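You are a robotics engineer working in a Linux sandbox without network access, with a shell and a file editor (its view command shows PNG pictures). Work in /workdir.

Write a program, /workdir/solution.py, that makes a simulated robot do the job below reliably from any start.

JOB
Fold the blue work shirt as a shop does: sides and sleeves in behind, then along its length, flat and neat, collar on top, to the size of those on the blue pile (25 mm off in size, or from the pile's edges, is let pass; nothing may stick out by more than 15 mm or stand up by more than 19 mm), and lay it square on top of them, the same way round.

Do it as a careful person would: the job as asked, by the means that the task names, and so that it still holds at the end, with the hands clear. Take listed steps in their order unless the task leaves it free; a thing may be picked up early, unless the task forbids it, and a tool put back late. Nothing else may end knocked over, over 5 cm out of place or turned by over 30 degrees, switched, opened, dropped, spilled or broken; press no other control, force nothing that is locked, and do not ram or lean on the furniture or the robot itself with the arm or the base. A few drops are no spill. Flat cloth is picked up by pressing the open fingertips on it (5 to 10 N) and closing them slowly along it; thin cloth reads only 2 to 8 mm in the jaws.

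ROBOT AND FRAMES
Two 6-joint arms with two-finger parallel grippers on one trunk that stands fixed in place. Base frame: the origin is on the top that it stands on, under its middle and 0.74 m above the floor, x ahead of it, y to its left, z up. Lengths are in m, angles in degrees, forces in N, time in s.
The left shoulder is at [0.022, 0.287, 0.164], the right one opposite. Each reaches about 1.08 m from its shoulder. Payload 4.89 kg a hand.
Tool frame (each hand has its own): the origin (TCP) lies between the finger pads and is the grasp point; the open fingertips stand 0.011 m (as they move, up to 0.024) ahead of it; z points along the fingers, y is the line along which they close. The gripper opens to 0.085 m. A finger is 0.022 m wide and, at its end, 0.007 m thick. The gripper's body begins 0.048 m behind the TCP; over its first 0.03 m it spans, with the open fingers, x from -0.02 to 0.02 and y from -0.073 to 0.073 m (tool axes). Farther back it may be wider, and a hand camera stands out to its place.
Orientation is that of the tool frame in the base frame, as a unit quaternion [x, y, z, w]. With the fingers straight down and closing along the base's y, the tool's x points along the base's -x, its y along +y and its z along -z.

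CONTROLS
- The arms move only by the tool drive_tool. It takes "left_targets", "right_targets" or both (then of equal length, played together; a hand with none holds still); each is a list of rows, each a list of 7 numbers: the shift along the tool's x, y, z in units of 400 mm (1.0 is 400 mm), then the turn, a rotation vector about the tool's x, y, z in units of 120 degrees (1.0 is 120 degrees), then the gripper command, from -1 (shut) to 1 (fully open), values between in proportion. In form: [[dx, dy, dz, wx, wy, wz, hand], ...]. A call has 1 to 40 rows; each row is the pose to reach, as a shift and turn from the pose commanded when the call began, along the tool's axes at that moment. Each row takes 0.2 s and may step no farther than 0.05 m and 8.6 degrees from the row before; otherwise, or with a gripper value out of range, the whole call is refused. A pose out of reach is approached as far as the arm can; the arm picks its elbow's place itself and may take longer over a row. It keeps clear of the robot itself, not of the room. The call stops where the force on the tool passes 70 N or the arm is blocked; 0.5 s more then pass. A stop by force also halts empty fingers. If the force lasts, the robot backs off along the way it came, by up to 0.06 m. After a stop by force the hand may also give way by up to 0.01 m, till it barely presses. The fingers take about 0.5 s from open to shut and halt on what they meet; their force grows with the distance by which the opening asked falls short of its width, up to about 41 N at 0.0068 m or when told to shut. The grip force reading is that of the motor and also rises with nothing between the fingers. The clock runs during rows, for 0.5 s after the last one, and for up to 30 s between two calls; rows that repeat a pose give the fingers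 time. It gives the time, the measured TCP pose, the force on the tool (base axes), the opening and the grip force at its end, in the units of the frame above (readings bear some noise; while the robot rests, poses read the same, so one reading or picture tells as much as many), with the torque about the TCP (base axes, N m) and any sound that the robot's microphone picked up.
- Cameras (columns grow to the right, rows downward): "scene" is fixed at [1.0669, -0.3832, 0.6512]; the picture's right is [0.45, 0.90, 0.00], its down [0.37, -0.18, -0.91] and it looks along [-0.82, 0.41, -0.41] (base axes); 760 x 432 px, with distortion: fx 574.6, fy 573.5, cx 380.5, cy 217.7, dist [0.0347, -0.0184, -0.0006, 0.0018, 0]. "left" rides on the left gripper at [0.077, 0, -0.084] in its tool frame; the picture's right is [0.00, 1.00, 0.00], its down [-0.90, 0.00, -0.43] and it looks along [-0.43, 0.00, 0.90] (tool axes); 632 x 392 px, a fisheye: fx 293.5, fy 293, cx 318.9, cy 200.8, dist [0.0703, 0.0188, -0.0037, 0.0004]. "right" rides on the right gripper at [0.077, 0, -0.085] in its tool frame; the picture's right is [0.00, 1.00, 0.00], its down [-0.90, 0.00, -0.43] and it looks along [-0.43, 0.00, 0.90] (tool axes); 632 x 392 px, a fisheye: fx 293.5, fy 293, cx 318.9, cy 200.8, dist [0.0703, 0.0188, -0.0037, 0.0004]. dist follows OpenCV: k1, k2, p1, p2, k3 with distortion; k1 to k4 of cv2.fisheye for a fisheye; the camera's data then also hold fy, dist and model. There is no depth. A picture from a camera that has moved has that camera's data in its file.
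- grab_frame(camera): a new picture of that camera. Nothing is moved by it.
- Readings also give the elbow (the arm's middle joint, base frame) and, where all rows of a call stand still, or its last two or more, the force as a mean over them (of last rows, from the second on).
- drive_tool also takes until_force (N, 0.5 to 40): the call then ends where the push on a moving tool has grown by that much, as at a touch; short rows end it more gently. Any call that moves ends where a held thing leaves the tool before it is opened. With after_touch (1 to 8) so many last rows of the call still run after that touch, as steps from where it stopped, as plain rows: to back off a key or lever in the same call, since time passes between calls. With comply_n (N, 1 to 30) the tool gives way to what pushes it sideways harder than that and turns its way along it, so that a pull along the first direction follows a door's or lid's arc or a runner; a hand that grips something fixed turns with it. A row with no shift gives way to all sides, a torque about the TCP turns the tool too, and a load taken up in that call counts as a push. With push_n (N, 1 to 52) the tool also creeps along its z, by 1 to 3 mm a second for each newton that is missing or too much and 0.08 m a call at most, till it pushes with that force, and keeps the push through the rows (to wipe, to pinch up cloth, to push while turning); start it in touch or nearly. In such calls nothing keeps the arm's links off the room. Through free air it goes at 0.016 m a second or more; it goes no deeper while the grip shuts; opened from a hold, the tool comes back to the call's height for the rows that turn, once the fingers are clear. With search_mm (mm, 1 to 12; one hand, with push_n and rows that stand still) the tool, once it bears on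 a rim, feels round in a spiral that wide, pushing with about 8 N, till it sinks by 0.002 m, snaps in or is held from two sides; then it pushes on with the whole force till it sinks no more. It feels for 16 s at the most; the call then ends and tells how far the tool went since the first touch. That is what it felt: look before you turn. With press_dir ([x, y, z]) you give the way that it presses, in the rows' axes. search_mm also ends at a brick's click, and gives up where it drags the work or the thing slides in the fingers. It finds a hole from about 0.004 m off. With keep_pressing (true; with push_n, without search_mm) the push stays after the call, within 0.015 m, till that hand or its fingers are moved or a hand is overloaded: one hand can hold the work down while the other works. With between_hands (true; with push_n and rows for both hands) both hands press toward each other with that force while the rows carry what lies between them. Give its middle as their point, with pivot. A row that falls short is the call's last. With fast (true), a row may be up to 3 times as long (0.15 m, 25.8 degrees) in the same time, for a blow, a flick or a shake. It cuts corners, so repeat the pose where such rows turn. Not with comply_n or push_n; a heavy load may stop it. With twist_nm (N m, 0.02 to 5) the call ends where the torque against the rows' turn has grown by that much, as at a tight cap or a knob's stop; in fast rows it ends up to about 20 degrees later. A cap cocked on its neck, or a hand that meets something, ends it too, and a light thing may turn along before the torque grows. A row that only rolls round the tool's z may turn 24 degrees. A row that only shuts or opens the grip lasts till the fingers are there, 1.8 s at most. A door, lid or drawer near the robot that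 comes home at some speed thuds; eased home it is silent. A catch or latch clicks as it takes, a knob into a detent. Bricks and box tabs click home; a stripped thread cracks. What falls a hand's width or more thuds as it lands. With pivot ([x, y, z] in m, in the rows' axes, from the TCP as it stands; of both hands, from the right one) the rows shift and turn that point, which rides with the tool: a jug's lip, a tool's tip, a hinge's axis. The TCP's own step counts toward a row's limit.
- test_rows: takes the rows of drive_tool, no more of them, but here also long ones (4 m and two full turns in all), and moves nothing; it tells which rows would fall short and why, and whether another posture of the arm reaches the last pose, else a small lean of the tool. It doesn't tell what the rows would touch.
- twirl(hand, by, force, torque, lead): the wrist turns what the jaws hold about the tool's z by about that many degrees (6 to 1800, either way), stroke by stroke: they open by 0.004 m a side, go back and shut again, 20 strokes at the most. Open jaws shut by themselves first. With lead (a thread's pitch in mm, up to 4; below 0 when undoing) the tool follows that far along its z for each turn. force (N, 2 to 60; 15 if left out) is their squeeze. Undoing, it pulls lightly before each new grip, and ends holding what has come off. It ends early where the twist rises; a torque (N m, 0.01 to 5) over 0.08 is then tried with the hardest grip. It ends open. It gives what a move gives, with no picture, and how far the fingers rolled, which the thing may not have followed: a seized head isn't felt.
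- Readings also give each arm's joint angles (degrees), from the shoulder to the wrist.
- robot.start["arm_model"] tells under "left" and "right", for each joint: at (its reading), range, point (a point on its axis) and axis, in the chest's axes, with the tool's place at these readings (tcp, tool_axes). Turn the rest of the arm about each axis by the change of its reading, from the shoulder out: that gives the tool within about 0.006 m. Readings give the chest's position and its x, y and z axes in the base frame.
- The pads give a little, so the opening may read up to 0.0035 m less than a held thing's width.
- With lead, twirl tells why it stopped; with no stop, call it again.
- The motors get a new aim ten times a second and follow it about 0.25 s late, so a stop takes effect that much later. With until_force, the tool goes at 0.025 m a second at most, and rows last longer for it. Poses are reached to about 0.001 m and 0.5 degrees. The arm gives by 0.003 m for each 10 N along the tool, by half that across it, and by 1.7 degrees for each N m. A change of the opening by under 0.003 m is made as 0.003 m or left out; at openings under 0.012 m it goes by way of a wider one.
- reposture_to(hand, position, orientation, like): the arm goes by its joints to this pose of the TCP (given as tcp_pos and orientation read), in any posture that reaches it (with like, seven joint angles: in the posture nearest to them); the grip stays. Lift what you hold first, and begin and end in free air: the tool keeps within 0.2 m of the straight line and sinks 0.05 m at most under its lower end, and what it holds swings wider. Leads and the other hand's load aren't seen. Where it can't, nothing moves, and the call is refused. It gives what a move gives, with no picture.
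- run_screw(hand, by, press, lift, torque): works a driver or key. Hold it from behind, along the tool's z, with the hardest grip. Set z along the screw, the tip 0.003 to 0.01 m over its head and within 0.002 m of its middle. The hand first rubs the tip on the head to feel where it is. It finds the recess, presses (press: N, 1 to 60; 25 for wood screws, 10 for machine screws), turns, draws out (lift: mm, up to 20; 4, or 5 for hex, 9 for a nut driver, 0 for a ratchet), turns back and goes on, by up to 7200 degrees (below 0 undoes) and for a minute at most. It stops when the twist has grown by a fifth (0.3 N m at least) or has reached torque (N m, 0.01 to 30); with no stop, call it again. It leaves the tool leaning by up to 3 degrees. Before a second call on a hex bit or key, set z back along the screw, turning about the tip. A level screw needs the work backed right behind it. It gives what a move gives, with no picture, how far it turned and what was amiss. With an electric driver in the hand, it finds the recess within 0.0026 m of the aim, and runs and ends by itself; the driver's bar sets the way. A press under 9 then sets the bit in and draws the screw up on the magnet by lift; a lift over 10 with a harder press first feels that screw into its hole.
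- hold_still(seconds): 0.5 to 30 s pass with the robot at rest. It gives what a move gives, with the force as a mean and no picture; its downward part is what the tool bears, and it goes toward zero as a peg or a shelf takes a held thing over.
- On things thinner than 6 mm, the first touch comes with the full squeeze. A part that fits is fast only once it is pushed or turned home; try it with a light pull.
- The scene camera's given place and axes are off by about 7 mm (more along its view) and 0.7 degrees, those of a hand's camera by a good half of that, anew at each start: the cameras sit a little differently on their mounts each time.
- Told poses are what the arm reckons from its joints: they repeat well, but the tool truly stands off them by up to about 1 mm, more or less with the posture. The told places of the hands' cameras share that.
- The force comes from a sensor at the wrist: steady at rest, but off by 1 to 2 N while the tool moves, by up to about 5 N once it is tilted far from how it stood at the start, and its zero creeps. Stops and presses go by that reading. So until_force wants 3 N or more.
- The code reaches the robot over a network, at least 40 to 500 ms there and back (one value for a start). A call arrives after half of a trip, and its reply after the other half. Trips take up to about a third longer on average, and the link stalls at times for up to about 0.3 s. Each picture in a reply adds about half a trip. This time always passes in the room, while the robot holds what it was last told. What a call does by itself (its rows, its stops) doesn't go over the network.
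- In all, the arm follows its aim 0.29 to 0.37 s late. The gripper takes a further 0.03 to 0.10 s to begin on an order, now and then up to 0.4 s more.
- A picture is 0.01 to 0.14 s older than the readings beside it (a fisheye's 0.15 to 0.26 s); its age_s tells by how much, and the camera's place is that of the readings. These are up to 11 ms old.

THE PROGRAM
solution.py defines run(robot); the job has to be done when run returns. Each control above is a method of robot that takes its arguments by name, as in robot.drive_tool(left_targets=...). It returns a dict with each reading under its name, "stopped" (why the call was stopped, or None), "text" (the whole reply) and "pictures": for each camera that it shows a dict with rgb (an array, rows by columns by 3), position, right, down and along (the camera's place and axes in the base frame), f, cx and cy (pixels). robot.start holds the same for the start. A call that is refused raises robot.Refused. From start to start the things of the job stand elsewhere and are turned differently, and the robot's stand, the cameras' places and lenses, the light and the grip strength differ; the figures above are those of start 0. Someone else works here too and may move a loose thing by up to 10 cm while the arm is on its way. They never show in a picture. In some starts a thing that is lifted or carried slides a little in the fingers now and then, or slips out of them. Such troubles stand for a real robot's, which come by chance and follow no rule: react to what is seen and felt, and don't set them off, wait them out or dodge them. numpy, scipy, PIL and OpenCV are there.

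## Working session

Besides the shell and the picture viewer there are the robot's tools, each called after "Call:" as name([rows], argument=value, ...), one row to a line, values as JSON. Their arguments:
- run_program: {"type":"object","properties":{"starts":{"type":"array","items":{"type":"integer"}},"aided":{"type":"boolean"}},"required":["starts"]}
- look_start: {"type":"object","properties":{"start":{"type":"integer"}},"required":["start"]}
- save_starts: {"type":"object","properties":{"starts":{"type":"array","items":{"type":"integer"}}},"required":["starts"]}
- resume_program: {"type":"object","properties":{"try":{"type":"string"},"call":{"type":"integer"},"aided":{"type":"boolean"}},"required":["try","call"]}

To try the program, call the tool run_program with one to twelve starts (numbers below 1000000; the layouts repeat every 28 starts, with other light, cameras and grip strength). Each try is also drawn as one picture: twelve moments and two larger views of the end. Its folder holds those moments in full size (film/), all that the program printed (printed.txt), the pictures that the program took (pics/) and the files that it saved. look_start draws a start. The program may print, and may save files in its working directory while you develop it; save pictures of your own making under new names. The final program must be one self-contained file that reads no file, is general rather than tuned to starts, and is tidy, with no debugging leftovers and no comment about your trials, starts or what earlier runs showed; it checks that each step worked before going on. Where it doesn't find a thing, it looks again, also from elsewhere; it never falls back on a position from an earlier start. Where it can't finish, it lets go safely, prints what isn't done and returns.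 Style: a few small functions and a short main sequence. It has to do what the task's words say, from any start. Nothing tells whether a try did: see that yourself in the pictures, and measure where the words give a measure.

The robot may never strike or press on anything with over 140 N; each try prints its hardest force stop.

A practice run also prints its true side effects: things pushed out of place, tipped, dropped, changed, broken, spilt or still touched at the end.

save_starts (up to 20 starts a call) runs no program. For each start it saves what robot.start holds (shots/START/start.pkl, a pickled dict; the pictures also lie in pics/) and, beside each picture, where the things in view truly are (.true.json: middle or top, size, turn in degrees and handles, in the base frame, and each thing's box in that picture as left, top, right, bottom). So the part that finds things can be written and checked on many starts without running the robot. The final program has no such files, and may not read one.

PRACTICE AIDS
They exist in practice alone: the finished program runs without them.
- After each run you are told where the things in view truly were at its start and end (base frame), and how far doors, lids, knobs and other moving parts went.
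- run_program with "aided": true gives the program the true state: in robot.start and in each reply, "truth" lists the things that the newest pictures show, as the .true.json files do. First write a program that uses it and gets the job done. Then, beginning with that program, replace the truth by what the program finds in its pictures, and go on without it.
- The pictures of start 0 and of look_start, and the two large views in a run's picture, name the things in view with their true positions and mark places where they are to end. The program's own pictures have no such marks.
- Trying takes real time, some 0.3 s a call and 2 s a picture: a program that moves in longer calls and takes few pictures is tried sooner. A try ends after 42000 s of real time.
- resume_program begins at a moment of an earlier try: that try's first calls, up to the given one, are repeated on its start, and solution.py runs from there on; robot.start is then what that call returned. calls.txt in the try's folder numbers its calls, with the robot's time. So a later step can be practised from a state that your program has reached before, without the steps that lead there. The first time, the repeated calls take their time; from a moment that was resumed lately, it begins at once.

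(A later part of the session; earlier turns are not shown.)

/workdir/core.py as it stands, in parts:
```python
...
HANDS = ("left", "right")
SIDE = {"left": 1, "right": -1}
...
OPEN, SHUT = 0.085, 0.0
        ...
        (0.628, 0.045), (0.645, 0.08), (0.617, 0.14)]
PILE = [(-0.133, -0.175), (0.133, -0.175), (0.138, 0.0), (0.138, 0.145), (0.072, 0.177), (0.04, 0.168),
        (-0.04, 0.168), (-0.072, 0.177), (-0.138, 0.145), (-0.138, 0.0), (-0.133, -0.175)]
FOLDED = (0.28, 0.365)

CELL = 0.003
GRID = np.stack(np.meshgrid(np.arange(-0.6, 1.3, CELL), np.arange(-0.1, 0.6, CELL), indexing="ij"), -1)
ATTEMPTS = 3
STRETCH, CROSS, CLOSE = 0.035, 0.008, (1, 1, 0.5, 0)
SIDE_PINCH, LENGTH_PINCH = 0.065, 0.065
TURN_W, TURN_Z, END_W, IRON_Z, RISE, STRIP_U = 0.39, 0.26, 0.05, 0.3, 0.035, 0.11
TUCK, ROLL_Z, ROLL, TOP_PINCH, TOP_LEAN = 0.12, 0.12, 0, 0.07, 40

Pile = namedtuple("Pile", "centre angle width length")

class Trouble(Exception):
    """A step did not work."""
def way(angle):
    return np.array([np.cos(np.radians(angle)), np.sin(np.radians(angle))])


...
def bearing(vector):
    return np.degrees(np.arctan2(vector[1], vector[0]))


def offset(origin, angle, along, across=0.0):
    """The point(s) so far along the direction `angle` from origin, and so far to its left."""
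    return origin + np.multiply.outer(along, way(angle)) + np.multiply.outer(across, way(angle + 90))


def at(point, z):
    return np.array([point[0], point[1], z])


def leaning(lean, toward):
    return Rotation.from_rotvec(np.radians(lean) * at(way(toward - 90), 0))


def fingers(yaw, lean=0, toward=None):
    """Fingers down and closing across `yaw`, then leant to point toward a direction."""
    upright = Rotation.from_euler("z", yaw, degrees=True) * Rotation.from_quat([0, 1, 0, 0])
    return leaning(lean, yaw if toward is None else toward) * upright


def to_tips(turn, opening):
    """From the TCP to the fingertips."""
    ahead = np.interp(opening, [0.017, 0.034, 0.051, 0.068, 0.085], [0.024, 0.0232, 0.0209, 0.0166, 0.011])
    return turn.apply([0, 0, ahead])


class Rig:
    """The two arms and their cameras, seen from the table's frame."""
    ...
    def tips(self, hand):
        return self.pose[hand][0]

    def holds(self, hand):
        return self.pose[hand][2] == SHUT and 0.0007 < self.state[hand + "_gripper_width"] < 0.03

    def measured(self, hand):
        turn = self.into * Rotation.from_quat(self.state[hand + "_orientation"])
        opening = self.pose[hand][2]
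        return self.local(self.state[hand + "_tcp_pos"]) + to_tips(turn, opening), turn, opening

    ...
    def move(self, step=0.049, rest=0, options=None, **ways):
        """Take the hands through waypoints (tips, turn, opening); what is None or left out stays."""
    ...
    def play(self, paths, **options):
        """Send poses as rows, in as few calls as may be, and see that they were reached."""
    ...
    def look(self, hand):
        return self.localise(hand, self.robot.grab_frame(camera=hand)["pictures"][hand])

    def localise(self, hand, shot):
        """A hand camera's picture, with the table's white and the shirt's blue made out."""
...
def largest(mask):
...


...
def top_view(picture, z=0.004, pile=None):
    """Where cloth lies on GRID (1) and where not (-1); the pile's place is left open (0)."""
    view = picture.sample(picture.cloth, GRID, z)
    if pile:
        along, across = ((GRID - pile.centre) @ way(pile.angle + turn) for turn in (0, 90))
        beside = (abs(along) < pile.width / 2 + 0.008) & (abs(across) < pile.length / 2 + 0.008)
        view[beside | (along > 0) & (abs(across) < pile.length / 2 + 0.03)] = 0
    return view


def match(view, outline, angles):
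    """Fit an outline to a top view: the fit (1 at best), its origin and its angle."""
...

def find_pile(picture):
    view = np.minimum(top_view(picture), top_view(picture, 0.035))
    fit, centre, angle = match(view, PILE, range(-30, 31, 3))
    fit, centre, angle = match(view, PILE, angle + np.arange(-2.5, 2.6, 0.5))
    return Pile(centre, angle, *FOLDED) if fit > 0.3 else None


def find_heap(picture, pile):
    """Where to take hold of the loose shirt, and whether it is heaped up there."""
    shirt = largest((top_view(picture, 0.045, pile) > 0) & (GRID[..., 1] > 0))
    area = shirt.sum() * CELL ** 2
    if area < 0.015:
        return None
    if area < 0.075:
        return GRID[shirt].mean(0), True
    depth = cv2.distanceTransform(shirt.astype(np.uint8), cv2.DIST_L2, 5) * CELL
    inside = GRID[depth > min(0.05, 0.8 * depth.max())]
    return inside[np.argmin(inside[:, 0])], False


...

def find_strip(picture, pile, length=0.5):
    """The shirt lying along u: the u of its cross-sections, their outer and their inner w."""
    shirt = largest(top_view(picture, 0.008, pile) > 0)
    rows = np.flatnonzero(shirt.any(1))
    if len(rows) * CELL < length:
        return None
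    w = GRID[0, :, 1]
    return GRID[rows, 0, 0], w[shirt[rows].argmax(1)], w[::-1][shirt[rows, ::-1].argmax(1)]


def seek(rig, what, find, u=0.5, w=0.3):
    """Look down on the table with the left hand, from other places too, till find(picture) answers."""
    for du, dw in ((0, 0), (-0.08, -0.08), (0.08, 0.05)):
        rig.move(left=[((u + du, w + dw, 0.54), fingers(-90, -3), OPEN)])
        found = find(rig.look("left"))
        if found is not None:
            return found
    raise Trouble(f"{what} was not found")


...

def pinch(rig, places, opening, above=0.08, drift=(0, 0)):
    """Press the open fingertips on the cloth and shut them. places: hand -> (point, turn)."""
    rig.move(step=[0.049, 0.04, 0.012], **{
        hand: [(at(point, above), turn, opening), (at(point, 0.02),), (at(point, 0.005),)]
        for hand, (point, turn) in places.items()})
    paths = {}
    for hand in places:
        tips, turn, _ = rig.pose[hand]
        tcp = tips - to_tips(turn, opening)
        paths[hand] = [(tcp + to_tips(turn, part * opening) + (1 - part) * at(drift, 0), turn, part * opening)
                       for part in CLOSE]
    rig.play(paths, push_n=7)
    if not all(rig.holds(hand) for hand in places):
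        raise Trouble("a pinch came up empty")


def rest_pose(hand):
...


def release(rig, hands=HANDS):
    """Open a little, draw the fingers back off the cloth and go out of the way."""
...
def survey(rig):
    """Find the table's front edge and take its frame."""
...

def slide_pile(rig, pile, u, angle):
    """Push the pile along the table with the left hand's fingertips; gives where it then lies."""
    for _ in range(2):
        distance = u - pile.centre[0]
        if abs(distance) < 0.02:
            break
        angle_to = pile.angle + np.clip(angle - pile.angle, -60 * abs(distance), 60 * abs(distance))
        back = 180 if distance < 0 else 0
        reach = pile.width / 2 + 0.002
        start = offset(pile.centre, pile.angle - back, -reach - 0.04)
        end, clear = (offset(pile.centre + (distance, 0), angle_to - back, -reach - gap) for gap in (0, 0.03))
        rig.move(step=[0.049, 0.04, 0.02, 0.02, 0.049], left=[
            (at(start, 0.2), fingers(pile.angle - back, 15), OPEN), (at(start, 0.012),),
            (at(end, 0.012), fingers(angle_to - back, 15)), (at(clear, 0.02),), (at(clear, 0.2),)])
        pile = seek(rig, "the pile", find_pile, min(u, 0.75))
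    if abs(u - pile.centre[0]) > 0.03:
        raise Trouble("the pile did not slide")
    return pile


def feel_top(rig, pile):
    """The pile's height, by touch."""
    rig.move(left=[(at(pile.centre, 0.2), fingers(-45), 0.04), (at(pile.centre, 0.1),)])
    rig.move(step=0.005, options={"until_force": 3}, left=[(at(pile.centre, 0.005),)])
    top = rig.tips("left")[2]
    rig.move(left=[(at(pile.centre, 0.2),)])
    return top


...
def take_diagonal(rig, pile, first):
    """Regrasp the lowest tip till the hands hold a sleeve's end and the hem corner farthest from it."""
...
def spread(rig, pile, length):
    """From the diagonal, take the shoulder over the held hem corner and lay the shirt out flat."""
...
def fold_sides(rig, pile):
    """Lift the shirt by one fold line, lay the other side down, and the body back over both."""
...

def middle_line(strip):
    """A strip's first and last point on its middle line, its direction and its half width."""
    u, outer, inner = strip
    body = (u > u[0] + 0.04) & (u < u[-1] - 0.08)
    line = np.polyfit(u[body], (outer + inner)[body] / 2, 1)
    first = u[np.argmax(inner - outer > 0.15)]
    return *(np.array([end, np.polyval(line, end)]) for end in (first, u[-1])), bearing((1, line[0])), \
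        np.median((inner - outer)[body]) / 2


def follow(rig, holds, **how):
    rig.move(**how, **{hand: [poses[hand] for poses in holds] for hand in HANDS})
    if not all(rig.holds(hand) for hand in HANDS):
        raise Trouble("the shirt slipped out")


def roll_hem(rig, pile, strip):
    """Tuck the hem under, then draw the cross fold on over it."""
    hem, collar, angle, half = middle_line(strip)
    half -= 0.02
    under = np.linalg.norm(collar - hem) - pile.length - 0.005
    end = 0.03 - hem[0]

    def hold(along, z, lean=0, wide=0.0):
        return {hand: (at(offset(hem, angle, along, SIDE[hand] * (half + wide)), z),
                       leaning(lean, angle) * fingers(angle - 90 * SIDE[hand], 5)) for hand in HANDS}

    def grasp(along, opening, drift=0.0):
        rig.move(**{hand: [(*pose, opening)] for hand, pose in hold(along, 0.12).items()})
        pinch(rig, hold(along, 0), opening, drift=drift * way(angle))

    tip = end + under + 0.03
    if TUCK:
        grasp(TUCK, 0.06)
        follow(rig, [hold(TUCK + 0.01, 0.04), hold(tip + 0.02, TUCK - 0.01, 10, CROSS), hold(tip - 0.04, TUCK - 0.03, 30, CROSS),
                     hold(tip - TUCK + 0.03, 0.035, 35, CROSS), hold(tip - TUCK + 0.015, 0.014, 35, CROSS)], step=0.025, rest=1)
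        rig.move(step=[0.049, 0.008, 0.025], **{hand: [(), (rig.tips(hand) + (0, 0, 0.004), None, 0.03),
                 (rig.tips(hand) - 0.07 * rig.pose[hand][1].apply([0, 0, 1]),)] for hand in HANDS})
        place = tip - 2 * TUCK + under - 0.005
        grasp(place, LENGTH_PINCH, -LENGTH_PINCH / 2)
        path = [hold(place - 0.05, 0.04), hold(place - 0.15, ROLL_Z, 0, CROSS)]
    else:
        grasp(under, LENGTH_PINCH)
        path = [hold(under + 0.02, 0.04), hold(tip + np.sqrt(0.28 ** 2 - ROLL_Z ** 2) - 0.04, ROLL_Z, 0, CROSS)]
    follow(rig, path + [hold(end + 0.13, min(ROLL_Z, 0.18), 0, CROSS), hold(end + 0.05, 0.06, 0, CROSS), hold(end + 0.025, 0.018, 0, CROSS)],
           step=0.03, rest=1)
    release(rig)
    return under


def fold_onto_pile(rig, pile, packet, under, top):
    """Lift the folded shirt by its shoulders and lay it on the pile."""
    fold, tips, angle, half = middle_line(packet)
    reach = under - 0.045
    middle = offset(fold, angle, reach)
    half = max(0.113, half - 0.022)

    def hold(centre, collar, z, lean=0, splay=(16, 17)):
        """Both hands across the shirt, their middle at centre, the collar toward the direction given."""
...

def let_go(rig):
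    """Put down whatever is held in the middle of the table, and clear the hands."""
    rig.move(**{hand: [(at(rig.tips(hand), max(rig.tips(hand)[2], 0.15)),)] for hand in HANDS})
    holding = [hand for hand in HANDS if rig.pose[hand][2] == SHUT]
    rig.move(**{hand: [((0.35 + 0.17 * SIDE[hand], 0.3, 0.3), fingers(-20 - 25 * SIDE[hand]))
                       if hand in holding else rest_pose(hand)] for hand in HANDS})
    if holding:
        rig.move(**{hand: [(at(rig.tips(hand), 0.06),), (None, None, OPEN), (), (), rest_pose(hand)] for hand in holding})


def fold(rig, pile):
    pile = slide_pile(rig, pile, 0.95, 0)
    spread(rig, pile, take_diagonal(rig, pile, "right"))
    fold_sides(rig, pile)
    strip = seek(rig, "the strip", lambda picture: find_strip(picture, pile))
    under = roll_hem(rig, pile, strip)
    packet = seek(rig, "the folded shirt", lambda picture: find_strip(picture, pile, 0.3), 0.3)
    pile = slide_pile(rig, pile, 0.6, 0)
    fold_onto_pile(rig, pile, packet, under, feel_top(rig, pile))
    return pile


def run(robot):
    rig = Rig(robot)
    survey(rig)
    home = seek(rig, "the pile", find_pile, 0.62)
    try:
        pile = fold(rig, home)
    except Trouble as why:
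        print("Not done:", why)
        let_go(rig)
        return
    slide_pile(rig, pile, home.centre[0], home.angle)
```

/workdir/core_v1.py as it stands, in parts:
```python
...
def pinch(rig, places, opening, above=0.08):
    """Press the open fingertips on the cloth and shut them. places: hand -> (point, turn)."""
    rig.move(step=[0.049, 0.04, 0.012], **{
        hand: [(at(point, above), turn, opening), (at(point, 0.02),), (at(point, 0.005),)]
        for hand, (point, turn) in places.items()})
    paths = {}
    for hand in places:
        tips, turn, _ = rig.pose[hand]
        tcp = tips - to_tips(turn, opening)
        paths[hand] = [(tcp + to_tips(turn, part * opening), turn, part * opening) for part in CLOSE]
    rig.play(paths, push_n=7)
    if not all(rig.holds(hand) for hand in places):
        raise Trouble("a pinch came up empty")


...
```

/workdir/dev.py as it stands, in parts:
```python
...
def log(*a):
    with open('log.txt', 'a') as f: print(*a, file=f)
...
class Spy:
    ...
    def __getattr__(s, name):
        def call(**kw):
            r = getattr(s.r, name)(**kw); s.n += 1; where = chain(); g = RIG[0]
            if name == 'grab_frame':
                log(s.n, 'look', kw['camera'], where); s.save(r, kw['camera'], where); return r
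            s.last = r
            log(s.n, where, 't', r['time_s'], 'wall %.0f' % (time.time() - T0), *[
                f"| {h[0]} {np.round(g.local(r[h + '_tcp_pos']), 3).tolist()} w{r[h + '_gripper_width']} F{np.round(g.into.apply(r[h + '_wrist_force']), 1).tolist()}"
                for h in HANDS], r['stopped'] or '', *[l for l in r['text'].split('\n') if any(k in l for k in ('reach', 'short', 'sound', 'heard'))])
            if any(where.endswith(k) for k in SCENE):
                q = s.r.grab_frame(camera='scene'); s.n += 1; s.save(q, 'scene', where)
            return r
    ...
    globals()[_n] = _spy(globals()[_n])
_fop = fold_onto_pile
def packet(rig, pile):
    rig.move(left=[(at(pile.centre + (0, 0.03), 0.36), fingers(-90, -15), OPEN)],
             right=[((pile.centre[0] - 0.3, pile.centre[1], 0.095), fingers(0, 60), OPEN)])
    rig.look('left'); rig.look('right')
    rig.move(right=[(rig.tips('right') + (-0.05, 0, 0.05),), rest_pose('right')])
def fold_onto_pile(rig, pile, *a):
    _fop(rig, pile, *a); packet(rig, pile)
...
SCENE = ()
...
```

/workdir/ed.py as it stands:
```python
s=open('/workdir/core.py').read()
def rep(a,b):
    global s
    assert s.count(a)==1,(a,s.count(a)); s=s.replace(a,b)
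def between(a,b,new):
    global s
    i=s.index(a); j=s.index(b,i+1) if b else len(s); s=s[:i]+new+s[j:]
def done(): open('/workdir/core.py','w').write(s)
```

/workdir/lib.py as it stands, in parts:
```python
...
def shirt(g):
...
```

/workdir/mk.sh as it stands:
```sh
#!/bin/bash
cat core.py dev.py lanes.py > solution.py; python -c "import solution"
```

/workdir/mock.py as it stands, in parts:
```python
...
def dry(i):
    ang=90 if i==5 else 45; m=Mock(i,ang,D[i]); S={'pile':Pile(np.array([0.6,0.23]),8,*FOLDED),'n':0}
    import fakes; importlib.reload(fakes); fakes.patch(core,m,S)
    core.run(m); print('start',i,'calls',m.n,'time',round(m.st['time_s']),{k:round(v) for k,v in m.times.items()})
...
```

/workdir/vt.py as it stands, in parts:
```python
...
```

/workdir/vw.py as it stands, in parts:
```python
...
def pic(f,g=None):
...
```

View /workdir/v/a.png

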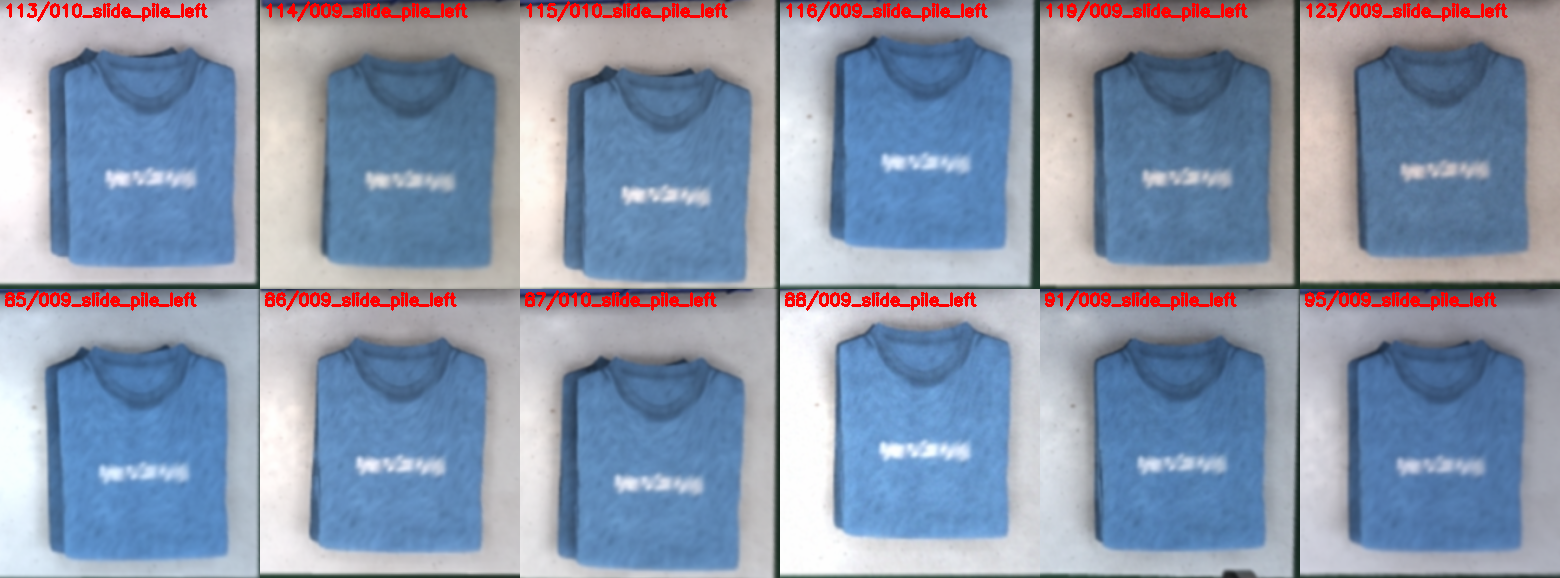

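```bash
cd /workdir && cp core.py core_v2.py && python - <<'E'
from ed import *
between("PILE = [","FOLDED =",'''PILE = [(-0.175, 0.133), (-0.175, -0.133), (0.0, -0.138), (0.145, -0.138), (0.177, -0.072), (0.168, -0.04),
        (0.168, 0.04), (0.177, 0.072), (0.145, 0.138), (0.0, 0.138), (-0.175, 0.133)]
''')
rep("TUCK, ROLL_Z, ROLL, TOP_PINCH, TOP_LEAN = 0.12, 0.12, 0, 0.07, 40",
    "TUCK, ROLL_Z, INSET, TOP_PINCH, TOP_LEAN, TOP_ALONG, PRESS, PARK = 0.11, 0.2, 0.024, 0.065, 7, 0.265, 5, 0.955")
rep('Pile = namedtuple("Pile", "centre angle width length")','Slab = namedtuple("Slab", "centre collar width length")')
rep('''        return self.localise(hand, self.robot.grab_frame(camera=hand)["pictures"][hand])
''','''        reply = self.robot.grab_frame(camera=hand)
        self.state = {**self.state, **reply}
        self.pose = {hand: self.measured(hand) for hand in HANDS}
        return self.localise(hand, reply["pictures"][hand])
''')
between("        along, across = ((GRID - pile.centre)","    return view",'''        along, across = ((GRID - pile.centre) @ way(pile.collar - turn) for turn in (0, 90))
        view[(across > -pile.width / 2 - 0.008) & (abs(along) < pile.length / 2 + 0.03)] = 0
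''')
between("def find_pile(","def find_heap",'''def find_pile(picture, beyond=-1.0):
    """The pile, which lies at a greater u than `beyond`."""
    view = np.minimum(top_view(picture), top_view(picture, 0.035)) * (GRID[..., 0] > beyond)
    fit, centre, collar = match(view, PILE, range(60, 121, 3))
    fit, centre, collar = match(view, PILE, collar + np.arange(-2.5, 2.6, 0.5))
    return Slab(centre, collar, *FOLDED) if fit > 0.3 else None


''')
between("def find_strip(","def seek(",'''def find_folded(picture, pile, collar):
    """The shirt with its sides folded in, its collar toward about the direction given."""
    points = GRID[largest(top_view(picture, 0.01, pile) > 0)]
    if len(points) * CELL ** 2 < 0.05:
        return None
    for refine in (True, True, False):
        along, across = points @ way(collar), points @ way(collar + 90)
        stations = np.arange(along.min() + 0.04, along.max() - 0.08, 0.01)
        sides = np.array([np.percentile(across[abs(along - station) < 0.005], [0, 100]) for station in stations])
        collar += refine * bearing((1, np.polyfit(stations, sides.mean(1), 1)[0]))
    right, left = np.median(sides, 0)
    near = np.median([along[abs(across - line) < 0.005].min() for line in np.linspace(right + 0.03, left - 0.03, 9)])
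    return Slab(offset(0, collar, (near + along.max()) / 2, (right + left) / 2), collar, left - right, along.max() - near)


''')
rep("rig.move(left=[((u + du, w + dw, 0.54), fingers(-90, -3), OPEN)])","rig.move(rest=1, left=[((u + du, w + dw, 0.54), fingers(-90, -3), OPEN)])")
rep("def pinch(rig, places, opening, above=0.08, drift=(0, 0)):","def pinch(rig, places, opening):")
rep("[(at(point, above), turn, opening),","[(at(point, 0.08), turn, opening),")
rep('''        paths[hand] = [(tcp + to_tips(turn, part * opening) + (1 - part) * at(drift, 0), turn, part * opening)
                       for part in CLOSE]''','''        paths[hand] = [(tcp + to_tips(turn, part * opening), turn, part * opening) for part in CLOSE]''')
between("def slide_pile(","def feel_top",'''def slide_pile(rig, pile, u, collar, beyond=-1.0):
    """Push the pile along the table with the left hand's fingertips; gives where it then lies."""
    for _ in range(2):
        distance = u - pile.centre[0]
        if abs(distance) < 0.02:
            break
        turned = pile.collar + np.clip(collar - pile.collar, -60 * abs(distance), 60 * abs(distance))
        side = np.sign(distance)
        start = offset(pile.centre, pile.collar, 0, side * (pile.width / 2 + 0.04))
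        end, clear = (offset(pile.centre + (distance, 0), turned, 0, side * (pile.width / 2 + gap)) for gap in (0.01, 0.04))
        rig.move(step=[0.049, 0.049, 0.012, 0.02, 0.02, 0.049], left=[
            (at(start, 0.2), fingers(pile.collar - 90, 8), OPEN), (at(start, 0.03),), (at(start, 0.005),),
            (at(end, 0.005), fingers(turned - 90, 8)), (at(clear, 0.015),), (at(clear, 0.2),)])
        pile = seek(rig, "the pile", lambda picture: find_pile(picture, beyond), min(u, 0.75))
    if abs(u - pile.centre[0]) > 0.03:
        raise Trouble("the pile did not slide")
    return pile


''')
between("def middle_line(","def let_go",'''def follow(rig, holds, **how):
    """Take both hands through a list of holds, and see that they still have the shirt."""
    rig.move(rest=1, **how, **{hand: [poses[hand] for poses in holds] for hand in HANDS})
    if not all(rig.holds(hand) for hand in HANDS):
        raise Trouble("the shirt slipped out")


def grasp(rig, hold, opening):
    """Go over the places of a hold and pinch the cloth there."""
    rig.move(**{hand: [(at(tips, 0.14), turn, opening)] for hand, (tips, turn) in hold.items()})
    pinch(rig, hold, opening)


def crosswise(shirt, along, z, lean=0):
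    """A hold on both sides of the shirt, so far from its lower end, the fingers closing lengthwise."""
    half = shirt.width / 2 - 0.02 + CROSS * (z > 0.01)
    return {hand: (at(offset(shirt.centre, shirt.collar, along - shirt.length / 2, SIDE[hand] * half), z),
                   leaning(lean, shirt.collar) * fingers(shirt.collar - 90 * SIDE[hand], 5)) for hand in HANDS}


def tuck_hem(rig, strip):
    """Turn the last hand's width of the strip under."""
    grasp(rig, crosswise(strip, TUCK, 0), 0.06)
    follow(rig, [crosswise(strip, *pose) for pose in (
        (TUCK + 0.01, 0.04, 0), (TUCK + 0.03, TUCK + 0.01, 0), (TUCK, TUCK - 0.01, 35),
        (TUCK - 0.04, 0.04, 35), (TUCK - 0.06, 0.014, 35))], step=0.025)
    release(rig)


def fold_length(rig, pile, strip):
    """Lift the strip where it is to be folded, and draw that line out over the tucked hem."""
    line = strip.length - pile.length
    free = line - 0.04
    grasp(rig, crosswise(strip, line, 0), LENGTH_PINCH)
    if TUCK:
        path = [(0.035 + free * np.cos(angle), 0.01 + free * np.sin(angle)) for angle in np.radians([15, 45, 75])]
        path += [(0.04, free - 0.005), (0.12 - line, 0.06), (0.065 - line, 0.018)]
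    else:
        path = [(line + 0.02, 0.04), (0.44, ROLL_Z), (0.065, 0.18), (-0.015, 0.06), (-0.04, 0.018)]
    follow(rig, [crosswise(strip, *pose) for pose in path], step=0.03)
    release(rig)


def turn_packet(rig, packet, centre, collar):
    """Press on the folded shirt with both hands and slide it round to a new place."""
    def hold(part, z):
        middle = packet.centre + min(1, 2 * part) * (centre - packet.centre)
        toward = packet.collar + part * (collar - packet.collar)
        return {hand: (at(offset(middle, toward, 0.11 * SIDE[hand] - 0.02), z),
                       fingers(toward - 90 - 90 * SIDE[hand], 6), OPEN) for hand in HANDS}

    rig.move(**{hand: [pose] for hand, pose in hold(0, 0.14).items()})
    rig.move(step=[0.04, 0.01], **{hand: [hold(0, z)[hand] for z in (0.04, 0.017)] for hand in HANDS})
    parts = [0, *np.linspace(0, 1, 21), 1]
    rig.play({hand: [hold(part, 0.017)[hand] for part in parts] for hand in HANDS}, push_n=PRESS)
    rig.move(**{hand: [hold(1, 0.2)[hand], rest_pose(hand)] for hand in HANDS})


def lay_on_pile(rig, pile, packet, top):
    """Take the folded shirt by the side next to the pile and draw it up onto the pile."""
    def hold(part, z, lean):
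        centre = packet.centre + part * (pile.centre - packet.centre)
        collar = packet.collar + part * (pile.collar - packet.collar)
        taut = CROSS * (z > 0.01)
        along = {"right": 0.03 - taut, "left": TOP_ALONG + taut}
        across = INSET - packet.width / 2 + part * TOP_PINCH / 2
        return {hand: (at(offset(centre, collar, along[hand] - packet.length / 2, across), z),
                       leaning(lean, collar + 90) * fingers(collar - 90 - 90 * SIDE[hand], 5)) for hand in HANDS}

    grasp(rig, hold(0, 0, TOP_LEAN), TOP_PINCH)
    follow(rig, [hold(0.02, 0.04, TOP_LEAN), hold(0.15, top + 0.06, 20), hold(0.8, top + 0.06, 20),
                 hold(0.94, top + 0.04, 20), hold(1, top + 0.016, 20)], step=0.022)
    release(rig)


''')
between("def fold(rig",None,'''def fold(rig, pile):
    def folded(what, collar, u):
        return seek(rig, what, lambda picture: find_folded(picture, pile, collar), u)

    pile = slide_pile(rig, pile, PARK, 90)
    spread(rig, pile, take_diagonal(rig, pile, "right"))
    fold_sides(rig, pile)
    if TUCK:
        tuck_hem(rig, folded("the strip", 0, 0.45))
    fold_length(rig, pile, folded("the strip", 0, 0.45))
    turn_packet(rig, folded("the folded shirt", 0, 0.3), np.array([0.17, pile.centre[1]]), 90)
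    packet = folded("the folded shirt", 90, 0.3)
    pile = slide_pile(rig, pile, packet.centre[0] + 0.345, packet.collar, packet.centre[0] + 0.16)
    lay_on_pile(rig, pile, packet, feel_top(rig, pile))
    return pile


def run(robot):
    rig = Rig(robot)
    survey(rig)
    home = seek(rig, "the pile", find_pile, 0.62)
    try:
        pile = fold(rig, home)
    except Trouble as why:
        print("Not done:", why)
        let_go(rig)
        return
    slide_pile(rig, pile, home.centre[0], home.collar)
''')
done()
E
cat > fakes.py <<'E'
import numpy as np,inspect
def patch(c,m,S):
    class P:
        def __init__(s,pos): s.position=pos
    def look(rig,hand):
        t,R,_=rig.pose[hand]; return P(t+R.apply([0.077,0,-0.1]))
    c.Rig.look=look
    c.find_edge=lambda p:(m.angle,c.at(c.way(m.angle-90)*m.d,0))
    def find_pile(p,*a):
        for f in inspect.stack():
            if f.function=='slide_pile': S['pile']=S['pile']._replace(centre=np.array([f.frame.f_locals['u'],0.23]),collar=f.frame.f_locals['collar'])
        return S['pile']
    c.find_pile=find_pile
    c.find_heap=lambda p,pile:(np.array([0.2,0.2]),True)
    def find_tip(p,holder):
        S['n']+=1; r=holder+[0.03,0.03,-(0.48 if S['n']<3 else 0.72)]-p.position; return r/np.linalg.norm(r)
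    c.find_tip=find_tip
    c.find_shoulder=lambda p,pile:(np.array([0.57,0.11]),-44)
    c.find_fold_line=lambda p,pile:((np.array([0.12,0.1]),np.array([0.7,0.1])),True)
    def slab(u0,u1): return c.Slab(np.array([(u0+u1)/2,0.17]),0,0.285,u1-u0)
    seq=[slab(0.095,0.785)]+([slab(0.125,0.705)] if c.TUCK else [])+[slab(0.03,0.395),c.Slab(np.array([0.17,0.23]),90,0.285,0.365)]
    c.find_folded=lambda *a:seq.pop(0)
E
sed -i 's/Pile(np.array(\[0.6,0.23\]),8,/Slab(np.array([0.6,0.23]),98,/' mock.py
python mock.py 6 11
```

```text
NEAR fold:656>spread:541>lay_out:547>carry:391 {'pole right': (0.015, 21)} of 22
NEAR fold:656>spread:541>lay_out:548>release:386 {'pole right': (0.018, 3)} of 21
BAD fold:659>tuck_hem:589>follow:568 right [(15, 'limit', array([   6.,    8.,  161.,  194.,   65., -124.])), (16, 'limit', array([   5.,   12.,  163.,  200.,   64., -126.]))] 3 of 17
NEAR fold:659>tuck_hem:589>follow:568 {'pole left': (0.007, 17)} of 17
BAD fold:659>tuck_hem:592>release:386 right [(0, 'limit', array([   5.,   12.,  163.,  200.,   64., -126.])), (1, 'limit', array([   6.,   12.,  163.,  201.,   65., -125.]))] 7 of 21
NEAR fold:659>tuck_hem:592>release:386 {'pole left': (-0.018, 9)} of 21
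NEAR fold:660>fold_length:605>follow:568 {'pole left': (-0.045, 21)} of 22
NEAR fold:660>fold_length:606>release:386 {'pole left': (-0.04, 3)} of 23
start 6 calls 64 time 214 {'survey': 4, 'seek': 2, 'fold>slide_pile': 30, 'fold>take_diagonal': 31, 'fold>spread': 33, 'fold>fold_sides': 25, 'fold>folded': 7, 'fold>tuck_hem': 16, 'fold>fold_length': 17, 'fold>turn_packet': 14, 'fold>feel_top': 8, 'fold>lay_on_pile': 17, 'slide_pile': 7, 'slide_pile>seek': 3}
NEAR fold:659>tuck_hem:592>release:386 {'arms w2-upper': (0.014, 6), 'arms w3-upper': (0.009, 7)} of 21
NEAR fold:660>fold_length:605>follow:568 {'arms grip-ujoint': (0.002, 21)} of 22
NEAR fold:660>fold_length:606>release:386 {'arms grip-ujoint': (-0.002, 2), 'arms fingers-ujoint': (-0.003, 6), 'arms fingers-upper': (0.013, 8)} of 23
start 11 calls 64 time 214 {'survey': 4, 'seek': 2, 'fold>slide_pile': 30, 'fold>take_diagonal': 31, 'fold>spread': 33, 'fold>fold_sides': 25, 'fold>folded': 7, 'fold>tuck_hem': 16, 'fold>fold_length': 17, 'fold>turn_packet': 14, 'fold>feel_top': 8, 'fold>lay_on_pile': 17, 'slide_pile': 7, 'slide_pile>seek': 3}
```

```bash
cd /workdir && python - <<'E'
from ed import *
rep('''        (TUCK + 0.01, 0.04, 0), (TUCK + 0.03, TUCK + 0.01, 0), (TUCK, TUCK - 0.01, 35),
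        (TUCK - 0.04, 0.04, 35), (TUCK - 0.06, 0.014, 35))], step=0.025)''','''        (TUCK + 0.01, 0.04, 0), (TUCK + 0.07, TUCK + 0.01, 0), (TUCK + 0.045, TUCK - 0.01, 22),
        (TUCK + 0.005, 0.04, 22), (TUCK - 0.015, 0.014, 22))], step=0.025)''')
between("    free = line - 0.04","    else:",'''    free = line - 0.04
    end = 0.055 - strip.centre[0] + strip.length / 2
    grasp(rig, crosswise(strip, line, 0), LENGTH_PINCH)
    if TUCK:
        path = [(line - 0.005, 0.04), (line - 0.06, 0.75 * free), (end + free, free), (end + 0.055, 0.06), (end, 0.018)]
''')
rep("(0.065, 0.18), (-0.015, 0.06), (-0.04, 0.018)]","(end + 0.105, 0.18), (end + 0.025, 0.06), (end, 0.018)]")
done()
E
sed -i 's/slab(0.125,0.705)/slab(0.16,0.74)/' fakes.py; python mock.py 6 3 11; K="TUCK=0" python mock.py 6 11
python - <<'E'
from vw import *
for s,n in((113,'046'),(113,'054'),(114,'045'),(114,'053'),(123,'045'),(123,'053'),(116,'045'),(119,'045')):
    q=pic(f'runs/018_start{s}/{n}_seek_left.pkl'); P=find_pile(pic(glob.glob(f'runs/018_start{s}/0[01]*slide*')[0]))
    with np.printoptions(precision=3): print(s,n,P.centre,P.collar,[np.round(x,3) for x in find_folded(q,P,0)])
E
```

```text
NEAR fold:656>spread:541>lay_out:547>carry:391 {'pole right': (0.015, 21)} of 22
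NEAR fold:656>spread:541>lay_out:548>release:386 {'pole right': (0.018, 3)} of 21
NEAR fold:660>fold_length:605>follow:568 {'pole left': (0.013, 19)} of 20
NEAR fold:660>fold_length:606>release:386 {'pole left': (0.015, 1)} of 21
start 6 calls 64 time 212 {'survey': 4, 'seek': 2, 'fold>slide_pile': 30, 'fold>take_diagonal': 31, 'fold>spread': 33, 'fold>fold_sides': 25, 'fold>folded': 7, 'fold>tuck_hem': 15, 'fold>fold_length': 16, 'fold>turn_packet': 14, 'fold>feel_top': 8, 'fold>lay_on_pile': 17, 'slide_pile': 7, 'slide_pile>seek': 3}
start 3 calls 64 time 213 {'survey': 5, 'seek': 2, 'fold>slide_pile': 30, 'fold>take_diagonal': 31, 'fold>spread': 33, 'fold>fold_sides': 25, 'fold>folded': 7, 'fold>tuck_hem': 15, 'fold>fold_length': 16, 'fold>turn_packet': 14, 'fold>feel_top': 8, 'fold>lay_on_pile': 17, 'slide_pile': 7, 'slide_pile>seek': 3}
start 11 calls 64 time 213 {'survey': 4, 'seek': 2, 'fold>slide_pile': 30, 'fold>take_diagonal': 31, 'fold>spread': 33, 'fold>fold_sides': 25, 'fold>folded': 7, 'fold>tuck_hem': 15, 'fold>fold_length': 16, 'fold>turn_packet': 14, 'fold>feel_top': 8, 'fold>lay_on_pile': 17, 'slide_pile': 7, 'slide_pile>seek': 3}
NEAR fold:656>spread:541>lay_out:547>carry:391 {'pole right': (0.015, 21)} of 22
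NEAR fold:656>spread:541>lay_out:548>release:386 {'pole right': (0.018, 3)} of 21
NEAR fold:660>fold_length:605>follow:568 {'pole left': (0.013, 29)} of 30
NEAR fold:660>fold_length:606>release:386 {'pole left': (0.015, 1)} of 21
start 6 calls 58 time 198 {'survey': 4, 'seek': 2, 'fold>slide_pile': 30, 'fold>take_diagonal': 31, 'fold>spread': 33, 'fold>fold_sides': 25, 'fold>folded': 5, 'fold>fold_length': 18, 'fold>turn_packet': 14, 'fold>feel_top': 8, 'fold>lay_on_pile': 17, 'slide_pile': 7, 'slide_pile>seek': 3}
start 11 calls 58 time 198 {'survey': 4, 'seek': 2, 'fold>slide_pile': 30, 'fold>take_diagonal': 31, 'fold>spread': 33, 'fold>fold_sides': 25, 'fold>folded': 5, 'fold>fold_length': 18, 'fold>turn_packet': 14, 'fold>feel_top': 8, 'fold>lay_on_pile': 17, 'slide_pile': 7, 'slide_pile>seek': 3}
113 046 [0.951 0.231] 90.0 [array([0.459, 0.176]), np.float64(-0.362), np.float64(0.288), np.float64(0.685)]
113 054 [0.951 0.231] 90.0 [array([0.207, 0.171]), np.float64(-2.284), np.float64(0.302), np.float64(0.379)]
114 045 [0.95  0.227] 88.5 [array([0.445, 0.174]), np.float64(-1.548), np.float64(0.27), np.float64(0.668)]
114 053 [0.95  0.227] 88.5 [array([0.21 , 0.181]), np.float64(-1.412), np.float64(0.29), np.float64(0.37)]
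123 045 [0.936 0.246] 90.5 [array([0.445, 0.183]), np.float64(-0.128), np.float64(0.285), np.float64(0.681)]
123 053 [0.936 0.246] 90.5 [array([0.205, 0.173]), np.float64(-2.811), np.float64(0.298), np.float64(0.375)]
116 045 [0.938 0.257] 89.0 [array([0.442, 0.182]), np.float64(-0.792), np.float64(0.288), np.float64(0.675)]
119 045 [0.942 0.234] 90.0 [array([0.452, 0.171]), np.float64(0.047), np.float64(0.287), np.float64(0.681)]
```

```bash
cd /workdir && python - <<'E'
s=open('dev.py').read()
s=s.replace("_fop = fold_onto_pile","_fop = lay_on_pile").replace("def fold_onto_pile(rig","def lay_on_pile(rig")
s=s.replace("""    rig.look('left'); rig.look('right')
""","""    rig.look('left'); rig.look('right')
    rig.move(rest=1, left=[(rig.tips('left') + (0.12, 0, 0),)]); rig.look('left')
""").replace("rig.move(left=[(at(pile.centre + (0, 0.03), 0.36)","rig.move(rest=1, left=[(at(pile.centre + (-0.06, 0.03), 0.3)")
s=s.replace("log(s.n, 'look', kw['camera'], where);","log(s.n, 'look', kw['camera'], where, 'left_tcp_pos' in r);")
open('dev.py','w').write(s)
E
sed -i 's/^STRETCH, CROSS, CLOSE = 0.035, 0.008/STRETCH, CROSS, CLOSE = 0.035, 0.006/' core.py
cat > lanes.py <<'E'
COMMON = dict(SCENE=('follow',))
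LANES = {
    140: dict(TUCK=0.11, INSET=0.024, TOP_LEAN=7),
    146: dict(TUCK=0.11, INSET=0.04, TOP_LEAN=0),
    148: dict(TUCK=0.13, INSET=0.02, TOP_PINCH=0.07, TOP_LEAN=10, PRESS=7),
    149: dict(TUCK=0.10, INSET=0.03, TOP_PINCH=0.08, TOP_LEAN=5, PRESS=3),
    150: dict(TUCK=0, ROLL_Z=0.22, TOP_ALONG=0.235, INSET=0.024),
    153: dict(TUCK=0, ROLL_Z=0.26, TOP_ALONG=0.25, INSET=0.03, TOP_PINCH=0.07),
}
E
./mk.sh
```

```text
(no output)
```

Call:
run_program(starts=[140,146,148,149,150,153], aided=true)

```text
start 140: the program ran to its end; ended at 257 s after 90 calls; force stops 0; side effects: none; picture: runs/019_start140/film.png
truly, at the start (base frame, m): blue work shirt middle [0.219, 0.003, 0.045], its own corners (two of the hem, then the upper outer ends) [[0.213, -0.007, 0.055], [0.303, -0.017, 0.001], [0.234, -0.018, 0.001], [0.263, 0.121, 0.001]], the middle of its top edge [0.237, 0.037, 0.004], 13% lying open; folded blue work shirt middle [0.539, 0.302, 0.029], turned 58.0 degrees; folded blue work shirt middle [0.537, 0.306, 0.009], turned 55.0 degrees
truly, at the end (base frame, m): blue work shirt middle [0.519, 0.207, 0.041], its own corners (two of the hem, then the upper outer ends) [[0.442, 0.154, 0.025], [0.474, 0.143, 0.015], [0.442, 0.294, 0.04], [0.436, 0.209, 0.01]], the middle of its top edge [0.416, 0.399, 0.041], 32% lying open

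start 146: the program ran to its end; ended at 185 s after 67 calls; force stops 0; side effects: shirt pile was pushed out of place; picture: runs/019_start146/film.png
truly, at the start (base frame, m): blue work shirt middle [0.365, 0.058, 0.045], its own corners (two of the hem, then the upper outer ends) [[0.362, 0.046, 0.055], [0.452, 0.054, 0.001], [0.385, 0.039, 0.001], [0.385, 0.182, 0.001]], the middle of its top edge [0.376, 0.095, 0.004], 13% lying open; folded blue work shirt middle [0.667, 0.428, 0.029], turned 47.0 degrees; folded blue work shirt middle [0.667, 0.437, 0.009], turned 44.0 degrees
truly, at the end (base frame, m): blue work shirt middle [0.267, -0.003, 0.016], its own corners (two of the hem, then the upper outer ends) [[0.191, 0.019, 0.011], [0.334, 0.058, 0.018], [0.181, 0.031, 0.012], [0.269, 0.076, 0.001]], the middle of its top edge [0.18, 0.181, 0.002], 30% lying open
Not done: stopped in row 4 (right hand): the held thing left the tool; the commanded pose is now the measured one

start 148: the program ran to its end; ended at 229 s after 88 calls; force stops 0; side effects: shirt pile was pushed out of place; picture: runs/019_start148/film.png
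truly, at the start (base frame, m): blue work shirt middle [0.306, -0.031, 0.045], its own corners (two of the hem, then the upper outer ends) [[0.299, -0.041, 0.055], [0.389, -0.057, 0.002], [0.32, -0.054, 0.001], [0.359, 0.083, 0.001]], the middle of its top edge [0.327, 0.002, 0.004], 13% lying open; folded blue work shirt middle [0.674, 0.339, 0.029], turned 44.0 degrees; folded blue work shirt middle [0.677, 0.35, 0.009], turned 41.0 degrees
truly, at the end (base frame, m): blue work shirt middle [0.529, 0.129, 0.046], its own corners (two of the hem, then the upper outer ends) [[0.415, 0.101, 0.024], [0.462, 0.096, 0.037], [0.45, 0.169, 0.045], [0.433, 0.114, 0.021]], the middle of its top edge [0.425, 0.313, 0.041], 32% lying open; folded blue work shirt middle [0.545, 0.225, 0.029], turned 44.0 degrees; folded blue work shirt middle [0.54, 0.22, 0.009], turned 35.0 degrees
Not done: a move fell short

start 149: the program ran to its end; ended at 246 s after 88 calls; force stops 0; side effects: shirt pile was pushed out of place; picture: runs/019_start149/film.png
truly, at the start (base frame, m): blue work shirt middle [0.43, 0.051, 0.045], its own corners (two of the hem, then the upper outer ends) [[0.426, 0.04, 0.055], [0.516, 0.045, 0.002], [0.449, 0.032, 0.001], [0.454, 0.174, 0.001]], the middle of its top edge [0.442, 0.088, 0.004], 13% lying open; folded blue work shirt middle [0.713, 0.389, 0.029], turned 39.0 degrees; folded blue work shirt middle [0.719, 0.401, 0.009], turned 36.0 degrees
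truly, at the end (base frame, m): blue work shirt middle [0.515, 0.127, 0.043], its own corners (two of the hem, then the upper outer ends) [[0.404, 0.058, 0.006], [0.458, 0.059, 0.025], [0.445, 0.209, 0.04], [0.388, 0.148, 0.001]], the middle of its top edge [0.425, 0.328, 0.041], 34% lying open; folded blue work shirt middle [0.537, 0.223, 0.029], turned 40.0 degrees; folded blue work shirt middle [0.532, 0.219, 0.009], turned 31.0 degrees
Not done: a move fell short

start 150: the program ran to its end; ended at 228 s after 82 calls; force stops 0; side effects: none; picture: runs/019_start150/film.png
truly, at the start (base frame, m): blue work shirt middle [0.251, -0.076, 0.045], its own corners (two of the hem, then the upper outer ends) [[0.241, -0.083, 0.055], [0.317, -0.132, 0.002], [0.255, -0.102, 0.001], [0.343, 0.009, 0.001]], the middle of its top edge [0.282, -0.054, 0.004], 13% lying open; folded blue work shirt middle [0.505, 0.28, 0.029], turned 39.0 degrees; folded blue work shirt middle [0.512, 0.292, 0.009], turned 36.0 degrees
truly, at the end (base frame, m): blue work shirt middle [0.503, 0.235, 0.051], its own corners (two of the hem, then the upper outer ends) [[0.399, 0.298, 0.042], [0.52, 0.349, 0.043], [0.426, 0.269, 0.056], [0.486, 0.325, 0.049]], the middle of its top edge [0.381, 0.394, 0.041], 31% lying open

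start 153: the program ran to its end; ended at 223 s after 81 calls; force stops 0; side effects: none; picture: runs/019_start153/film.png
truly, at the start (base frame, m): blue work shirt middle [0.363, 0.023, 0.045], its own corners (two of the hem, then the upper outer ends) [[0.357, 0.013, 0.055], [0.445, -0.006, 0.001], [0.377, 0.0, 0.001], [0.419, 0.135, 0.001]], the middle of its top edge [0.385, 0.055, 0.004], 13% lying open; folded blue work shirt middle [0.657, 0.382, 0.029], turned 52.0 degrees; folded blue work shirt middle [0.654, 0.386, 0.009], turned 49.0 degrees
truly, at the end (base frame, m): blue work shirt middle [0.663, 0.339, 0.048], its own corners (two of the hem, then the upper outer ends) [[0.528, 0.352, 0.041], [0.669, 0.495, 0.045], [0.632, 0.447, 0.053], [0.605, 0.408, 0.05]], the middle of its top edge [0.506, 0.46, 0.041], 31% lying open
```

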